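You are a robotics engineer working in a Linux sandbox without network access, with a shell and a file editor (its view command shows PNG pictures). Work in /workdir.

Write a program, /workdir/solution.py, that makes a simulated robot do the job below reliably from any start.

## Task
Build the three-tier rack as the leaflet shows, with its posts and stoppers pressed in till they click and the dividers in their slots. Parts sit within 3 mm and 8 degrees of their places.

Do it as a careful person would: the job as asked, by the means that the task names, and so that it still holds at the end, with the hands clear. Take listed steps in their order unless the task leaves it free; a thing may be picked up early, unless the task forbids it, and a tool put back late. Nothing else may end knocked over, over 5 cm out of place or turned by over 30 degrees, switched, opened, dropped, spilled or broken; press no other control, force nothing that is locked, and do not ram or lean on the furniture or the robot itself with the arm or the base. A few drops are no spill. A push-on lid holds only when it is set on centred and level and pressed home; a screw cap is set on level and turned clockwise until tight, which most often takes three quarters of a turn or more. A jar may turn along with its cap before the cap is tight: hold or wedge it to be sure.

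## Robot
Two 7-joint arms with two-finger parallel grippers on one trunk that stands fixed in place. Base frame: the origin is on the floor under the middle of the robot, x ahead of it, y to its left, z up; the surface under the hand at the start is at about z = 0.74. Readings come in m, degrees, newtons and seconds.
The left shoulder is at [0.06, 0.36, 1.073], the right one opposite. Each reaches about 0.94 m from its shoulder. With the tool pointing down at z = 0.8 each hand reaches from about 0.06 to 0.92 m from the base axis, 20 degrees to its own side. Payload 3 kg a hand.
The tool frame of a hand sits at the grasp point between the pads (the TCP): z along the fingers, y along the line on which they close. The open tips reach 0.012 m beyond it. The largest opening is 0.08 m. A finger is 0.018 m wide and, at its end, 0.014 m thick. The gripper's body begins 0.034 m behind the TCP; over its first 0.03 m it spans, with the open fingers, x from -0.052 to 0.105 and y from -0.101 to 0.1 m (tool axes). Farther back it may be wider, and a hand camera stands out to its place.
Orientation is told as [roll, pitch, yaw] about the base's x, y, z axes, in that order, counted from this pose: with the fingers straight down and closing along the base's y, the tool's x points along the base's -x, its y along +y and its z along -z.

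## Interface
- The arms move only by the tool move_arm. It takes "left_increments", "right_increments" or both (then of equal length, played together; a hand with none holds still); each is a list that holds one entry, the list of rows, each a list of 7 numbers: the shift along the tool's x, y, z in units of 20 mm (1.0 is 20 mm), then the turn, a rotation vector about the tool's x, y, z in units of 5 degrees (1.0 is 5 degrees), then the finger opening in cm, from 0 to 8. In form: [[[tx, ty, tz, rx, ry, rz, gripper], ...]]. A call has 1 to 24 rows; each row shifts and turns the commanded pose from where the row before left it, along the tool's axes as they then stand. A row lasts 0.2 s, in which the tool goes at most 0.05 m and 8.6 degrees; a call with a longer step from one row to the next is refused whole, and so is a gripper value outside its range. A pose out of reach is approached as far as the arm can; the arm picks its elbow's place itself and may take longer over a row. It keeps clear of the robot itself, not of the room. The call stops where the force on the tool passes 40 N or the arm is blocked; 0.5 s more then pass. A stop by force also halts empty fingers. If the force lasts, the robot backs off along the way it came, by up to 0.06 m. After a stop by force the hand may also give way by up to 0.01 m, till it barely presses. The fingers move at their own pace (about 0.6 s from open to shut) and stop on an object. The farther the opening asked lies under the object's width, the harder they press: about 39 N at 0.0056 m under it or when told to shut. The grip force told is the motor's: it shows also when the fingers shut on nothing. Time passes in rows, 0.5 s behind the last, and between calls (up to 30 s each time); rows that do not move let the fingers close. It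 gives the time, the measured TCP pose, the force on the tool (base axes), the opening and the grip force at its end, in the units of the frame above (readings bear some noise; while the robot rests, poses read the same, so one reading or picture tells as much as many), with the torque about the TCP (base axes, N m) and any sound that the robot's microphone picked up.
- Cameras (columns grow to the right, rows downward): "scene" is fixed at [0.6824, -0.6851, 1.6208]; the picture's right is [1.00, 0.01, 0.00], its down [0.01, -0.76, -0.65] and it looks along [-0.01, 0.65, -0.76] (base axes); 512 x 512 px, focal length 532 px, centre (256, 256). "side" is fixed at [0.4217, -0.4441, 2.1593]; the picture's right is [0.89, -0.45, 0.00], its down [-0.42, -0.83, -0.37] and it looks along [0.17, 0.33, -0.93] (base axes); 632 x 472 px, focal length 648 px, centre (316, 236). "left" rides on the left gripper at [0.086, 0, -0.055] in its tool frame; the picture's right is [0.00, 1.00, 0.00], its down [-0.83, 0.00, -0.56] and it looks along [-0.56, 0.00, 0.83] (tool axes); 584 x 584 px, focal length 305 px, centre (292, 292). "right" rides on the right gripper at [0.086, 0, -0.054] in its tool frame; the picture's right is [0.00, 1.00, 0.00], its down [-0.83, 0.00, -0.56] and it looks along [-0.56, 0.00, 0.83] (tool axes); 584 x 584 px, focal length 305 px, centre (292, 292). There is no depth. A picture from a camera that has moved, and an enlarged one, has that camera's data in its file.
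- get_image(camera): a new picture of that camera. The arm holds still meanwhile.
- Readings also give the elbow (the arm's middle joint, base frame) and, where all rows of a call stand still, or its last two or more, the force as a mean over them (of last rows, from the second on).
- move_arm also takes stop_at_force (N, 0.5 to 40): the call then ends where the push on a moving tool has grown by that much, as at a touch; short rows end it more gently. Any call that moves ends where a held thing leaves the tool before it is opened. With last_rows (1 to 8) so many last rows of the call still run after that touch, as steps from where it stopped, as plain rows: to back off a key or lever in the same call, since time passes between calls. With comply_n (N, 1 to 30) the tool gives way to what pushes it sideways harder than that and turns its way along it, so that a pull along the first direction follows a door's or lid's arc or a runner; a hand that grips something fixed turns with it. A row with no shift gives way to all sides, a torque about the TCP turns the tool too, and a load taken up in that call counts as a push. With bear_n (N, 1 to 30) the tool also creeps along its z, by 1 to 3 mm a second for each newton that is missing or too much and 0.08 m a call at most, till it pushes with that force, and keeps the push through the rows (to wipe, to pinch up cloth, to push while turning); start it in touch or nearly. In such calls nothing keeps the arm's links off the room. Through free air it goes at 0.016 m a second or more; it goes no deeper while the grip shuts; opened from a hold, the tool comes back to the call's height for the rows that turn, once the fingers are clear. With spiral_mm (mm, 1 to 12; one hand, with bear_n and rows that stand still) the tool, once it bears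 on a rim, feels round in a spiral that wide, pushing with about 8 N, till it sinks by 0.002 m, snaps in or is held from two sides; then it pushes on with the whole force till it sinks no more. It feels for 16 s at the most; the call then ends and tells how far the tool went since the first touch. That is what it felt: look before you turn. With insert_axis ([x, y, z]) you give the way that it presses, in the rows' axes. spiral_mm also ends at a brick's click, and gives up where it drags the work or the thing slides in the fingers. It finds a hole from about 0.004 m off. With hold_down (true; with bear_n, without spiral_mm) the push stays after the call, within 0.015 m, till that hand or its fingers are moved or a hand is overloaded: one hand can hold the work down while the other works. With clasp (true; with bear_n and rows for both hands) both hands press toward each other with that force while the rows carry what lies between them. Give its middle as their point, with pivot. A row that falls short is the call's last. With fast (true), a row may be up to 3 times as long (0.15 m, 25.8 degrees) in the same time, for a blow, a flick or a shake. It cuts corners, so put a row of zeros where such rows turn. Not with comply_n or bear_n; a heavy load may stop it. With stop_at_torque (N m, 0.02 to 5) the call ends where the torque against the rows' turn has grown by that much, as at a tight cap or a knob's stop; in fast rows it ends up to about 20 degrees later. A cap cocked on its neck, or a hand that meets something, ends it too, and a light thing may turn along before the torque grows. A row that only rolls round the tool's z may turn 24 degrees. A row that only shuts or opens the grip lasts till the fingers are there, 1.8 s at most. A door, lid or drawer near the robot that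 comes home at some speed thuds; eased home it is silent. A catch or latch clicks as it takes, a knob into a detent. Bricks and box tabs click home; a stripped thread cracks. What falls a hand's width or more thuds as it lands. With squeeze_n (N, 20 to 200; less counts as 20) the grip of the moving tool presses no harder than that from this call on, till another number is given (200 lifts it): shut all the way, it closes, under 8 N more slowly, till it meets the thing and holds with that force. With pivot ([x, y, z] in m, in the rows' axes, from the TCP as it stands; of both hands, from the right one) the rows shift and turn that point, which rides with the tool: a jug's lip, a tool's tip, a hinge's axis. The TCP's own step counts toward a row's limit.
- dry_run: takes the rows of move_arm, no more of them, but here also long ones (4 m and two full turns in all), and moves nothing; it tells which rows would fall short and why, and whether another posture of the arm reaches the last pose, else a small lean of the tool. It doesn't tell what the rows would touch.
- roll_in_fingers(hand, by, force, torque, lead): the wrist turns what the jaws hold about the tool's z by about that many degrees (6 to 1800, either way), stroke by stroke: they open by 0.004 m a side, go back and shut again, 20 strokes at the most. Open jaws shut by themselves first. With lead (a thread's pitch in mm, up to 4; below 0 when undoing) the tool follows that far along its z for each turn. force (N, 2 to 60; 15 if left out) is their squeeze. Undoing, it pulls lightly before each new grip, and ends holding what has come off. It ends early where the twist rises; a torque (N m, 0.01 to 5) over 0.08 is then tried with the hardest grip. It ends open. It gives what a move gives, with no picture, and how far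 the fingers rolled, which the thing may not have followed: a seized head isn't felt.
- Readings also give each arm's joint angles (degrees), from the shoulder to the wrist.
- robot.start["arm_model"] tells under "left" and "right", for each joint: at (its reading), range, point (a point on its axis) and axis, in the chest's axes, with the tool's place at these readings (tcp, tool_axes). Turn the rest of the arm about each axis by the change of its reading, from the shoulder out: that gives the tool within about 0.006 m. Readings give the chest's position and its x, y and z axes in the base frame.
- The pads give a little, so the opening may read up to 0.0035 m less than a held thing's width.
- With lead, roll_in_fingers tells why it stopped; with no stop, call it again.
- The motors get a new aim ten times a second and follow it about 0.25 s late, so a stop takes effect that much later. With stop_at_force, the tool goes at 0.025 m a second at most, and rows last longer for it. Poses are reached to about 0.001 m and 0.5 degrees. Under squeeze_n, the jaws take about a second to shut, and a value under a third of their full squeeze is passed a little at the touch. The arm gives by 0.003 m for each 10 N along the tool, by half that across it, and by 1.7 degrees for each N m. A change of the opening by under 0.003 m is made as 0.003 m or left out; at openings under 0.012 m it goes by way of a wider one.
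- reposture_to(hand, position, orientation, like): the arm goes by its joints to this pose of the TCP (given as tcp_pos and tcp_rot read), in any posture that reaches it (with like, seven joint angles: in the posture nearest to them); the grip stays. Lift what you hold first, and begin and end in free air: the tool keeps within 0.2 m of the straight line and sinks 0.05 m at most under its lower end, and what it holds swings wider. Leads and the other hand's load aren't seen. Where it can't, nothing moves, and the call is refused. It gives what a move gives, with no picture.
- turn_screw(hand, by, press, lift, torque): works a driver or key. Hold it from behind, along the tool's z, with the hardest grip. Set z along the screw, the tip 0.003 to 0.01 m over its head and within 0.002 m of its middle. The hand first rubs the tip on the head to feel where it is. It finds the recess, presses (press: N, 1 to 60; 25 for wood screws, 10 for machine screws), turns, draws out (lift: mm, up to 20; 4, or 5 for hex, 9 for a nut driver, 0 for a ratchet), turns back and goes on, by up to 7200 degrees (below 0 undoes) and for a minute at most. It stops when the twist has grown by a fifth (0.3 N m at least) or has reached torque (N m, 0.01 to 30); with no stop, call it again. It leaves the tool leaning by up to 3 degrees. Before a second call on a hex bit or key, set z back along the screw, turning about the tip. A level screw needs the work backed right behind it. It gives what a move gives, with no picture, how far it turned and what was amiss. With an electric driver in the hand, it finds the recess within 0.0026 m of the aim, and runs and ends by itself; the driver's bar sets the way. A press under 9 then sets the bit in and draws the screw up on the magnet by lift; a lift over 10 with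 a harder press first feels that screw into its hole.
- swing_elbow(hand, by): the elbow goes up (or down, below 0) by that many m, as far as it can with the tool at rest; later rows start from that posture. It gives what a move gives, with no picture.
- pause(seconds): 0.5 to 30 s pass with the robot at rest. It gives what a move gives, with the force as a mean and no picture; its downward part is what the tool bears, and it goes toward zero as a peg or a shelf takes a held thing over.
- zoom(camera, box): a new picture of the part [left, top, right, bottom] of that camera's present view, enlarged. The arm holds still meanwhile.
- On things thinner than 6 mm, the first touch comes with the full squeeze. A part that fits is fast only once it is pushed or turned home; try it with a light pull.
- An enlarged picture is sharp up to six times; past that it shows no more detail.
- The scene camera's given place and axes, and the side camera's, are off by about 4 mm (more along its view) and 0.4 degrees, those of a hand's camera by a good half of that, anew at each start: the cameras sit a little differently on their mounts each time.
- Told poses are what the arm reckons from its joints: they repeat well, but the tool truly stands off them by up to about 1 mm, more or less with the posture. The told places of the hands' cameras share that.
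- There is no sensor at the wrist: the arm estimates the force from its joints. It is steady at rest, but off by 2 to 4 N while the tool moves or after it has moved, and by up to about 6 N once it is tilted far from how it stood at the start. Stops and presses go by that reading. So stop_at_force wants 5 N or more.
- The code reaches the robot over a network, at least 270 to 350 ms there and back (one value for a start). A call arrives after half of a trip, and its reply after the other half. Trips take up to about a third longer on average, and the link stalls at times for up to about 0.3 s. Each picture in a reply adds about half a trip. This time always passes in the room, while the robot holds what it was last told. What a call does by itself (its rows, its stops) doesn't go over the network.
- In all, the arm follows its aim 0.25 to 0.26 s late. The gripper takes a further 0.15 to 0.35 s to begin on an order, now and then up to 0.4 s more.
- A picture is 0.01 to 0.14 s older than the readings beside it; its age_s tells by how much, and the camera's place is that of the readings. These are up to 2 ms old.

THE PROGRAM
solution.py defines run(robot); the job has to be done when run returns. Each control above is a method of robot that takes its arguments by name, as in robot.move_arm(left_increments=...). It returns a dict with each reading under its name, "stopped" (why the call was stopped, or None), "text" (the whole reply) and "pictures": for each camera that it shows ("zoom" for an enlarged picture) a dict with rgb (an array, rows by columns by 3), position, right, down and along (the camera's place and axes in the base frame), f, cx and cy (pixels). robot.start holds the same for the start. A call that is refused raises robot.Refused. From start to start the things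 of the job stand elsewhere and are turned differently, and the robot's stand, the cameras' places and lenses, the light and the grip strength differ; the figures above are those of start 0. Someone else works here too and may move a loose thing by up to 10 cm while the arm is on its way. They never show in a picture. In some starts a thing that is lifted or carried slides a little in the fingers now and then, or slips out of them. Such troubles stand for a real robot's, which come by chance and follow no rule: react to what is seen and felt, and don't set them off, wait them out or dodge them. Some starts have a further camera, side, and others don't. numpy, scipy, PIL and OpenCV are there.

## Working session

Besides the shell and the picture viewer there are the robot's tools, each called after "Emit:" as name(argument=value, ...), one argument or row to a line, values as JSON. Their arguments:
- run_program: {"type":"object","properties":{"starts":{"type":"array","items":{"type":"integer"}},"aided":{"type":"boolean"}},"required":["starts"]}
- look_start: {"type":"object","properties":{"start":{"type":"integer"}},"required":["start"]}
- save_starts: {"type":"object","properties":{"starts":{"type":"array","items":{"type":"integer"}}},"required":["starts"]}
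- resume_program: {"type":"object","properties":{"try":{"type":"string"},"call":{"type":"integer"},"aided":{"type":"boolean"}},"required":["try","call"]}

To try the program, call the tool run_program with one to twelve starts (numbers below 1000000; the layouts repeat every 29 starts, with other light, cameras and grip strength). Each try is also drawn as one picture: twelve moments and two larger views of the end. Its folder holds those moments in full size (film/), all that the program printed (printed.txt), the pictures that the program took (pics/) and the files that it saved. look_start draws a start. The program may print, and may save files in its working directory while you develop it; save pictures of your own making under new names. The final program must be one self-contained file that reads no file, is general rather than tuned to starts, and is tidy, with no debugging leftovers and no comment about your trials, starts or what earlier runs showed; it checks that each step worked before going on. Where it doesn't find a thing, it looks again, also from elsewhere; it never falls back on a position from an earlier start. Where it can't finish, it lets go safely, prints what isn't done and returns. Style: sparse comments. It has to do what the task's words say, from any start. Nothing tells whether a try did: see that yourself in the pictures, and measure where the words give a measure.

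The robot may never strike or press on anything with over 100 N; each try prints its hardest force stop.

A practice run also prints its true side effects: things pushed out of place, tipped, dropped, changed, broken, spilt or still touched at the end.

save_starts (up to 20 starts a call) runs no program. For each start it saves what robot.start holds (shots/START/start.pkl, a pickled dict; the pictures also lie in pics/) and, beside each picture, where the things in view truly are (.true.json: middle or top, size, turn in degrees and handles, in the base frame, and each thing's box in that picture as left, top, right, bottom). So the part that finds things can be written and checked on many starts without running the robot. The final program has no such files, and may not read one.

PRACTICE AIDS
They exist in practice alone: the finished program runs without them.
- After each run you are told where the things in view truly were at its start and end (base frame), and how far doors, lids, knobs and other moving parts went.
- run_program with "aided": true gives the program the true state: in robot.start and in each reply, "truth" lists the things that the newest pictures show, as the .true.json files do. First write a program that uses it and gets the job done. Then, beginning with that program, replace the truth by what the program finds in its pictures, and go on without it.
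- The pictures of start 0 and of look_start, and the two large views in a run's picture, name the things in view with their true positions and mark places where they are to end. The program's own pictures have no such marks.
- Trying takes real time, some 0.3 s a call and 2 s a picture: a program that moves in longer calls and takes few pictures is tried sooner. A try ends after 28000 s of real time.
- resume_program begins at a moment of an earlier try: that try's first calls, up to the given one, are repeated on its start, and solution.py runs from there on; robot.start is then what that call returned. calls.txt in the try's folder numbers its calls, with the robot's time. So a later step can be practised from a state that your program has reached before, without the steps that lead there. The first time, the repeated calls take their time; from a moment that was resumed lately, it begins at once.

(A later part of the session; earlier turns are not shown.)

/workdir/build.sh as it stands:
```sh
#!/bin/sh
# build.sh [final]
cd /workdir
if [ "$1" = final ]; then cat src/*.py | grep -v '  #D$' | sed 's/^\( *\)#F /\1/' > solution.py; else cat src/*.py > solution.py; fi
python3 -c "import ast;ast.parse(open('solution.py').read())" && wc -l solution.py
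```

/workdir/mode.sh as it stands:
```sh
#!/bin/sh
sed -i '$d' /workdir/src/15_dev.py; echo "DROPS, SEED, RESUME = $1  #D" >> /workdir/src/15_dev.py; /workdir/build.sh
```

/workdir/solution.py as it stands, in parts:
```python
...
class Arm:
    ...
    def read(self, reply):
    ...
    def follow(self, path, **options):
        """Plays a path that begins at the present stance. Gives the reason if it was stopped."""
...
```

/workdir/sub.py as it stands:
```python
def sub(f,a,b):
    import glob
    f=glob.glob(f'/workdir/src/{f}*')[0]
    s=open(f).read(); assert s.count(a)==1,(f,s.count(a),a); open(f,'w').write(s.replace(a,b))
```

```bash
cd /workdir && cat > t_lean.py <<'EOF'
import re,glob,collections
rows=[]
for f in sorted(glob.glob('runs/0[34]*_start*/log.txt')):
    lean=None;last=None
    for line in open(f):
        m=re.match(r'\s+confirm white stopper ([\d.]+) moved .* lean (\d+)',line)
        if m: last=(float(m[1]),int(m[2]))
        if line.startswith('   grip'): lean=last
        if line.startswith('TROUBLE') or line.startswith('pick'): lean=None
        m=re.match(r"\s+inspect \[\('white stopper', (\d+), ([\d.]+)\).*held \[(.*?)\]",line)
        if m and lean and float(m[2])>0.85:
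            h=[float(x) for x in m[3].split(',')]
            rows.append((f.split('/')[1],lean,h[4],h[0],h[2])); lean=None
print(len(rows))
for r in rows:
    if 60<r[1][1]<85 or r[1][1]>95 or abs(r[2])>8: print(r)
EOF
python3 t_lean.py; grep -h 'passed its limit' runs/0[34]*_start*/log.txt | cut -c1-170 | tail -30; grep -ho 'the hardest at [0-9]* N' runs/0[34]*_start*/log.txt | sort | uniq -c
```

```text
262
('031_start145', (0.9, 83), 0.1, 0.4, -0.1)
('031_start147', (0.88, 73), -0.7, -0.9, -0.5)
('031_start153', (0.9, 72), 0.7, -0.1, 0.3)
('031_start161', (0.84, 77), -12.2, 1.8, 3.9)
('031_start161', (0.81, 93), 11.6, -2.5, 1.1)
('031_start169', (0.82, 77), -21.6, 3.2, 4.6)
('032_start150', (0.87, 72), 1.6, -0.0, 0.2)
('032_start154', (0.89, 74), -1.0, 0.1, 0.5)
('032_start154', (0.87, 72), -0.1, -0.6, 0.6)
('032_start156', (0.88, 88), 21.3, -4.8, 5.0)
('032_start156', (0.88, 78), 12.3, -3.4, 1.7)
('032_start157', (0.86, 78), 12.7, -2.5, 0.2)
('032_start157', (0.83, 78), 13.6, -2.0, 0.1)
('032_start158', (0.9, 71), 0.8, -1.5, 0.7)
('032_start158', (0.84, 72), -0.3, -0.4, 0.2)
('032_start159', (0.86, 74), 16.6, -2.2, 1.2)
('032_start159', (0.86, 78), 12.1, -2.2, 0.7)
('032_start160', (0.87, 80), 10.5, -0.4, -0.2)
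('032_start162', (0.89, 84), 6.4, -1.0, -0.2)
('032_start162', (0.88, 72), 1.5, -0.8, 0.1)
('032_start165', (0.88, 73), -0.1, -0.1, 0.1)
('037_start183', (0.83, 90), 8.1, -0.8, -0.2)
('037_start183', (0.83, 77), 13.7, -2.0, 2.2)
('037_start186', (0.86, 77), 13.0, -1.0, -0.1)
('037_start187', (0.87, 72), 0.1, -0.6, 0.0)
('037_start188', (0.87, 74), 17.0, -1.8, 1.2)
('037_start189', (0.87, 90), 32.7, -4.0, 7.4)
('037_start189', (0.86, 66), -0.1, -0.0, -0.1)
('039_start177', (0.83, 77), 14.0, -1.5, 0.6)
('040_start190', (0.79, 76), 0.1, -0.2, 2.1)
('040_start190', (0.86, 95), 16.1, -3.2, 1.9)
('040_start192', (0.83, 81), 9.0, -1.2, 0.6)
('040_start193', (0.87, 73), -0.8, -0.1, -0.9)
('040_start196', (0.78, 86), 13.1, -0.6, -2.8)
('040_start196', (0.89, 73), 0.5, -1.0, 0.1)
('040_start196', (0.83, 105), -1.4, -0.6, -1.1)
('040_start200', (0.87, 75), 16.4, -2.7, 1.1)
('040_start201', (0.79, 76), -14.3, 0.9, 1.1)
('041_start204', (0.89, 78), 10.6, -3.5, 4.6)
('041_start208', (0.89, 90), -9.8, 3.3, -1.5)
('041_start209', (0.88, 88), 18.7, -3.4, 3.4)
('041_start209', (0.84, 75), 16.5, -2.8, 0.5)
('041_start210', (0.86, 78), 11.9, -1.8, 0.6)
('041_start211', (0.69, 87), 14.5, -1.6, -2.6)
('041_start222', (0.84, 77), -13.2, 0.9, 2.3)
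('041_start223', (0.72, 73), -0.6, 0.3, -0.4)
('042_start223', (0.89, 90), 18.7, -3.8, 3.4)
('044_start223', (0.69, 73), 0.5, 0.1, 1.1)
('045_start212', (0.87, 71), 1.0, -1.0, 1.3)
('045_start213', (0.67, 76), -14.1, 1.4, 2.4)
('045_start214', (0.86, 77), 13.2, -2.5, 0.3)
('045_start215', (0.84, 78), 12.7, -1.1, 0.9)
('045_start216', (0.89, 73), -0.6, -0.2, 0.3)
('045_start216', (0.84, 76), -13.3, 1.0, 2.7)
('045_start216', (0.77, 76), -13.1, 1.3, 1.3)
('045_start217', (0.87, 74), 17.3, -1.6, 0.8)
('045_start218', (0.87, 77), 12.6, -1.4, 0.5)
('045_start219', (0.86, 92), 13.6, -2.2, 1.5)
('045_start221', (0.88, 72), 0.3, -0.4, -0.4)
('045_start221', (0.81, 76), -14.3, 1.1, 3.5)
('045_start225', (0.78, 87), 14.5, -0.3, -3.8)
('045_start225', (0.86, 94), 9.0, -1.7, 1.2)
('045_start225', (0.89, 73), 0.9, -0.5, 0.9)
      t740 l (0.6427 0.0752 0.9471 -59.7 0.4 -1.1) err [1.0, -0.5, 23.4] [0.1, 0.1, -0.5] F [-0.5, 0.3, -0.2] w 0.0176 q [25, 24, 1, 104, 0, 50, -34] {'stop_at_force': 37
      t1222 l (0.8412 0.1757 0.8797 119.8 1.0 46.7) err [3.7, -0.6, 69.0] [-0.3, 1.0, 1.7] F [0.2, 1.5, 1.6] w 0.0801 q [12, 51, -4, 78, 70, 41, 79]  stopped in row 7 (le
TROUBLE the left arm was stopped: stopped in row 7 (left hand): the force on the tool passed its limit at 49 N (the readings are from after the stop); the commanded pose 
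      t889 l (0.6426 0.2021 0.8204 -44.7 0.3 0.0) err [-0.3, -0.0, -0.0] [0.2, 0.3, -0.0] F [-3.0, -0.5, -2.1] w 0.0181 q [15, 31, 0, 115, -1, 34, -29]  stopped in row 1 
      t300 l (0.6463 0.2747 0.8203 -120.3 0.0 21.9) err [0.4, -0.3, 0.2] [-0.2, 0.0, -0.1] F [-1.4, -0.1, -1.1] w 0.0177 q [14, 29, -4, 120, -40, 29, -74]  stopped in row
    517 the hardest at 40 N
    185 the hardest at 41 N
     30 the hardest at 42 N
    186 the hardest at 49 N
```

```bash
cd /workdir && sed -n 1,230p src/30_bench.py
```

```text
CELL = 0.002
CORNER = np.array([0.34, -0.76])
CELLS = (400, 740)
FLOOR = CORNER + CELL * np.moveaxis(np.indices(CELLS), 0, -1)
FIXTURES = [block((-34, 285), (-390, 390), (-9, 0)), block((-21, 21), (-105, 105), (0, 15.5)),
            block((-21, 76), (178, 375), (0, 15.5)), block((-32, 106), (-366, -170), (0, 12.5))]
POST_HOLES = [(x, y) for x in (0.0, 0.055) for y in (0.199, 0.251, 0.303, 0.355)]
DIVIDER_HOLES = [(0.037, y) for y in (-0.190, -0.242, -0.294, -0.346)]
STOPPER_HOLES = [(0.0, y) for y in (-0.084, -0.028, 0.028, 0.084)]
COUNTS = {'tray': 3, 'post': 8, 'divider': 4, 'stopper': 4}
RADIUS = {'post': 0.009, 'stopper': 0.011}
SKINS = {kind: np.vstack([solid.cloud(0.0013) for solid in solids]) for kind, solids in SHAPES.items()}
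LEAFLET = Solid([(up * 0.5 + back, across, up * 0.866) for up in (0, 0.297) for across in (-0.21, 0.21)
                 for back in (0, 0.004)])


def cell_of(points):
    index = np.rint((points[..., :2] - CORNER) / CELL).astype(int)
    return np.clip(index[..., 0], 0, CELLS[0] - 1), np.clip(index[..., 1], 0, CELLS[1] - 1)


def disc(radius):
    size = 2 * int(round(radius / CELL)) + 1
    return cv2.getStructuringElement(cv2.MORPH_ELLIPSE, (size, size))


def chart(shots, colour, heights, hidden=()):
    """A map from above of where the colour shows at all of these heights."""
    total, count = np.zeros(CELLS), np.full(CELLS, 1e-3)
    for shot in shots:
        blind = shot.cover(shot.hands + [(thing.pose, thing.solids) for thing in hidden], 3)
        value, weight = 1.0, 1.0
        for height in heights:
            pixels, depth = shot.project(np.dstack([FLOOR, np.full(CELLS, height)]))
            pixels = np.clip(pixels, -10, 3000)
            value = np.minimum(value, sample(shot.likeness(colour), pixels))
            weight = weight * (shot.within(pixels) & (depth > 0.04) & (sample(blind, pixels) == 0))
        above = max(shot.pose[2, 3] - heights[0], 0.01)
        weight = weight * above / (above ** 2 + ((FLOOR - shot.pose[:2, 3]) ** 2).sum(-1))
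        total += weight * value
        count += weight
    return (total / count).astype(np.float32)


def peaks(image, length, width, margin, turns, count, least):
    """The places (x, y, yaw) where a rectangle of this size stands out on a chart."""
    reach = int((np.hypot(length, width) / 2 + 2 * margin) / CELL) + 1
    x, y = (np.indices((2 * reach + 1,) * 2) - reach) * CELL
    best, angle, shapes = np.full(CELLS, -1.0), np.zeros(CELLS, int), []
    for k in range(turns):
        cos, sin = np.cos(np.pi * k / turns), np.sin(np.pi * k / turns)
        gap = np.maximum(np.abs(x * cos + y * sin) - length / 2, np.abs(y * cos - x * sin) - width / 2)
        inside, ring = gap <= 1e-6, (gap > 0.4 * margin) & (gap <= 1.4 * margin)
        score = cv2.filter2D(image, -1, (inside / inside.sum() - ring / ring.sum()).astype(np.float32))
        angle[score > best], best = k, np.maximum(best, score)
        shapes.append(gap <= min(width / 2 + 0.006, 0.012) + 0.004)
    best = np.pad(best, reach, constant_values=-1)
    found = []
    while len(found) < count and best.max() > least:
        i, j = np.array(np.unravel_index(best.argmax(), best.shape)) - reach
        found.append((*FLOOR[i, j], 180 * angle[i, j] / turns))
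        best[i:i + 2 * reach + 1, j:j + 2 * reach + 1][shapes[angle[i, j]]] = -1
    return found


def level_trays(shots, colour, height):
    image = cv2.morphologyEx(chart(shots, colour, (height + 0.005, height + 0.036)), cv2.MORPH_CLOSE, disc(0.006))
    return [Thing('tray', colour, flat(x, y, height, yaw))
            for x, y, yaw in peaks(image, 0.186, 0.126, 0.012, 45, 1, 0.25)]


def centred(kind, colour, middle, turn):
    thing = Thing(kind, colour, pose(turn=turn))
    thing.pose[:3, 3] = middle - thing.middle
    return thing


def moved(thing, shift):
    return Thing(thing.kind, thing.colour, pose(shift) @ thing.pose)


def lying(kind, middle, bearing, tipped=90):
    """A post or stopper on its side, with its lower peg pointing to the bearing."""
    return centred(kind, 'white', middle, spin(UP * bearing * DEG) @ spin([0, -tipped * DEG, 0]))


def readings(kind, colour, clump):
    """The ways in which a part could lie to make up a clump of points."""
    middle = (clump.min(0) + clump.max(0) + 2 * clump.mean(0)) / 4
    long = np.linalg.svd(clump - middle, full_matrices=False)[2][0]
    if kind == 'stopper':
        return [lying(kind, middle, bearing) for bearing in range(0, 360, 45)] + [lying(kind, middle, 0, 0)]
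    if kind == 'post':
        low = clump[clump[:, 2] < clump[:, 2].min() + 2 * RADIUS[kind]]
        level = heading(np.linalg.svd((low - low.mean(0))[:, :2], full_matrices=False)[2][0])
        return ([lying(kind, middle, heading(-axis), np.arccos(axis[2]) / DEG) for axis in (long, -long, UP)]
                + [lying(kind, low.mean(0), level + turn) for turn in (0, 180)])
    upright = flat(0, 0, 0, heading(long))[:3, :3]
    return [centred(kind, colour, middle, upright @ spin([tipped * DEG, 0, 0]))
            for tipped in ((0,) if kind == 'tray' else (0, 90))]


def shadowed(shots, scene, thing):
    """A tray or a divider, moved till its silhouettes cover the most of its colour and the least of any other."""
    half = np.array([0.098, 0.068, 0.02] if thing.kind == 'tray' else [0.06, 0.002, 0.02])
    corners = np.array(list(itertools.product((-1, 1), repeat=3))) * half
    first, second = np.array([(k, k | bit) for k in range(8) for bit in (1, 2, 4) if not k & bit]).T
    known, views = [(part.pose, part.solids) for part in scene if part.colour == thing.colour], []
    for shot in shots:
        pixel, depth = shot.project(thing.middle)
        if shot.within(pixel) and 0.1 < depth < 0.5:
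            blind = shot.cover(shot.hands + known, 2)
            shown = cv2.morphologyEx(shot.likeness(thing.colour), cv2.MORPH_CLOSE, np.ones((7, 7), np.uint8))
            views.append((shot, np.cumsum(((2 * shown - 1) * (1 - blind))[::5], axis=1) * depth ** 2))
    random, mean, scatter = np.random.default_rng(0), np.zeros(6), np.diag(spread(15, 25) ** 2)
    for _ in range(25):
        twists = random.multivariate_normal(mean, scatter, 200)
        points = corners @ (spin(twists[:, 3:]) @ thing.pose[:3, :3]).transpose(0, 2, 1) + twists[:, None, :3]
        score = np.zeros(len(twists))
        for shot, sums in views[-6:]:
            x, y = np.moveaxis(shot.project(points + thing.middle)[0][:, :, None], -1, 0)
            rows = np.arange(len(sums))
            part = (5 * rows + 0.5 - y[:, first]) / (y[:, second] - y[:, first] + 1e-9)
            cuts, inside = x[:, first] + part * (x[:, second] - x[:, first]), np.abs(part - 0.5) <= 0.5
            left, right = (np.clip(ends, 0, sums.shape[1] - 1).astype(int) for ends in (
                np.where(inside, cuts, np.inf).min(1), np.where(inside, cuts, -np.inf).max(1)))
            score += ((sums[rows, right] - sums[rows, left]) * inside.any(1)).sum(1)
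        best = twists[np.argsort(-score)[:25]]
        mean, scatter = best.mean(0), 0.3 * scatter + 0.7 * (best - mean).T @ (best - mean) / len(best)
    turn = spin(mean[3:]) @ thing.pose[:3, :3]
    return centred(thing.kind, thing.colour, thing.middle + mean[:3], turn if turn[2, 2] > 0 else turn * (-1, 1, -1))


def levelled(divider, floor):
    """A fallen divider laid flat, if it is nearly so and the floor under it is even."""
    under = floor[cell_of(apply(divider.pose, divider.solids[0].cloud(0.006)))]
    if between(divider.pose[:3, 1] * np.sign(divider.pose[2, 1]), UP) > 10 or np.ptp(under) > MM:
        return divider
    long = square(divider.pose[:3, 0], UP)
    middle = np.append(divider.middle[:2], under.max() + 1.9 * MM)
    return centred('divider', 'yellow', middle, np.column_stack([long, UP, np.cross(long, UP)]))


def resting(thing, shift=8.0, rise=0.3, tilt=0.05):
    """How a thing that stands or lies somewhere may differ from its supposed pose."""
    if thing.kind not in RADIUS:
        return Loose([thing], pose(thing.middle), spread((shift, shift, rise), (tilt, tilt, shift)))
    if thing.upright:
        return Loose([thing], pose(thing.pose[:3, 3]), spread((shift, shift, rise), (tilt, tilt, 0)))
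    frame = flat(*thing.middle, heading(thing.pose[:3, 2]))
    return Loose([thing], frame, spread((shift, shift, rise), (0, 10 * tilt, 4 * shift)))


class Bench:
    """What is known of the things on the table."""

    def __init__(self):
        self.things = []
        self.kit = self.leaflet = None
        self.bare = np.zeros(CELLS, np.uint8)
        self.doubts = []

    @property
    def scene(self):
        return self.things + [thing for thing in (self.kit, self.leaflet) if thing]

    def loose(self, *kinds):
        return [thing for thing in self.things if thing.kind in kinds and thing.tray is None]

    def tray(self, colour):
        return next((thing for thing in self.things if thing.kind == 'tray' and thing.colour == colour), None)

    def load(self, tray):
        return [thing for thing in self.things if thing.tray is tray]

    def from_rack(self, thing):
        x, y, _ = np.abs(apply(inverse(self.tray(TRAYS[0]).pose), thing.middle))
        return np.linalg.norm(np.maximum(np.subtract((x, y), SOCKETS[-1]), 0))

    def in_front(self, point):
        """Whether no holder stands between a point and the table's near edge."""
        return apply(inverse(self.kit.pose), point)[0] < 0.115

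    def heights(self, things):
        top = np.full(CELLS, TABLE, np.float32)
        if self.leaflet:
            back, across = np.moveaxis((FLOOR - self.leaflet.pose[:2, 3]) @ self.leaflet.pose[:2, :2], -1, 0)
            top += np.clip(1.75 * back, 0, 0.265) * (np.abs(across) < 0.215)
        things, parts = things + [self.kit] * bool(self.kit), np.zeros_like(top)
        tilted = [thing for thing in things if thing.kind != 'stopper' and np.abs(thing.pose[2, :3]).max() < 0.995]
        for thing in tilted:
            skin = apply(thing.pose, SKINS[thing.kind])
            np.maximum.at(top, cell_of(skin), skin[:, 2])
        pieces = [apply(thing.pose, solid.points) for thing in things if thing not in tilted for solid in thing.solids]
        for corners in sorted(pieces, key=lambda corners: corners[:, 2].max()):
            outline = cv2.convexHull(np.rint((corners[:, 1::-1] - CORNER[::-1]) / CELL * 8).astype(np.int32))
            cv2.fillConvexPoly(parts, outline, float(corners[:, 2].max()), shift=3)
        return np.maximum(top, parts)

    def ground(self, x, y):
        if self.kit is None:
            return BOARD
        local = apply(inverse(self.kit.pose), (x, y, BOARD))[:2]
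        return max([TABLE] + [BOARD + solid.points[:, 2].max() for solid in FIXTURES
                              if (np.abs(local - solid.middle[:2]) < np.ptp(solid.points, axis=0)[:2] / 2).all()])

    def margin(self, stopper):
        """How far a stopper's centre of mass is from the nearest edge over which it could drop."""
        centre = apply(stopper.pose, 0.0205 * UP)
        lower = self.heights([]) < centre[2] - RADIUS['stopper'] - 6 * MM
        lower |= (self.bare == 0) & (FLOOR[..., 0] < self.kit.pose[0, 3])
        return np.linalg.norm(FLOOR[lower] - centre[:2], axis=1).min()

    def best_of(self, shots, guesses, instead=None, **freedom):
        """Fits each guess and gives the best with its score."""
        results, scene = [], [thing for thing in self.scene if thing is not instead]
        for thing in guesses:
            near = sorted((shot for shot in shots if len(shot.outline(thing, scene + [thing])[0]) > 8),
                          key=lambda shot: np.linalg.norm(shot.pose[:3, 3] - thing.middle))[:5]
            seen, share = fit(near, scene + [thing], [resting(thing, **freedom)], (9, 5, 3, 2))[thing]
            results.append((thing, share * seen / (seen + 8)))
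        return max(results, key=lambda result: result[1])

    def admit(self, shots, guesses, least, **freedom):
        thing, score = self.best_of(shots, guesses, **freedom)
        if score > least and not self.taken(*thing.middle[:2], thing.kind) and not self.buried(thing, []):
            self.things.append(thing)
```

```bash
cd /workdir && cat > e2.py <<'EOF'
from sub import sub
sub('40', """        self.opening = opening
        self.follow(np.array([self.stance, self.stance]))
""", """        self.opening = opening
        # A stop by force halts the fingers, so the order is then given again.
        for _ in range(2):
            if not self.follow(np.array([self.stance, self.stance])):
                return
""")
EOF
python3 e2.py && ./mode.sh "{}, 0, ''" && ./build.sh final && python3 -c "import ast;ast.parse(open('solution.py').read())" && wc -l solution.py && awk 'length>120' solution.py; python3 t_unused.py; grep -n '#' solution.py | cut -c1-170; grep -n 'open(\|pickle\|print(\|import ' solution.py | cut -c1-170; head -30 solution.py
```

```text
2484 solution.py
2368 solution.py
2368 solution.py
undefined set()
850:                    # On its head it looks the same but for the peg.
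949:            # The joints move in small steps, so only a part of a small error is taken up.
1009:        # A stop by force halts the fingers, so the order is then given again.
1222:        # A fingertip may brush a loose stopper, which gives way.
1227:        # A lost tray may lie on top of anything.
1275:            # A straight wrist could flip over, so the hand points more nearly down there.
1353:            # Taken end to end, a stopper springs out unless its peg is well on the pad.
1510:# How a part may have tipped (degrees) and slid down (mm) in the fingers.
1674:                    # Posts beside the rack go first. The right arm reaches only the nearest, so they are kept for it.
1751:            # A white part shows badly against the leaflet.
2050:            # A stopper that stands on its head is only tipped so far that it falls on its side.
2087:                # A round part soon rolls out from under the fingers.
2240:        # The dividers next to the rack go first, as it will soon stand in their way.
2277:                # What has got beside the rack meanwhile is out of reach once the posts stand.
2:import itertools
3:from collections import namedtuple
4:from dataclasses import dataclass
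6:import cv2
7:import numpy as np
8:from scipy import ndimage
9:from scipy.spatial import ConvexHull
10:from scipy.spatial.transform import Rotation
2330:                print(f'Trying again, as {trouble}.')
2357:                print(f'While clearing up, {trouble}.')
2364:        print('The rack is built.')
2367:        print(f'The rack is not finished, as {reason}. Still missing: {missing}.')
"""Builds the three-tier rack: finds the parts with the hand cameras, plans each grasp and checks each step."""
import itertools
from collections import namedtuple
from dataclasses import dataclass

import cv2
import numpy as np
from scipy import ndimage
from scipy.spatial import ConvexHull
from scipy.spatial.transform import Rotation

MM = 0.001
DEG = np.pi / 180
UP = np.array([0.0, 0.0, 1.0])
DOWN = np.diag([-1.0, 1.0, -1.0])

TABLE = 0.740
BOARD = 0.749
HOLDER = 0.7645
TRAY_HEIGHT = 0.040
TIER = 0.105
PEG = 0.014
SOCKETS = [(x, y) for x in (-0.099, 0.099) for y in (-0.069, 0.069)]
SLOTS = (-0.031, 0.031)
TRAYS = ('lavender', 'pink', 'teal')


def pose(place=(0, 0, 0), turn=None):
    result = np.eye(4)
    result[:3, 3] = place
```

```bash
cd /workdir && rm -rf bak/src_i && cp -r src bak/src_i && cp solution.py bak/final_i.py && df -h /workdir | tail -1 && du -sh runs
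```

```text
/dev/vda        252G   26G   56G  32% /
25G	runs
```

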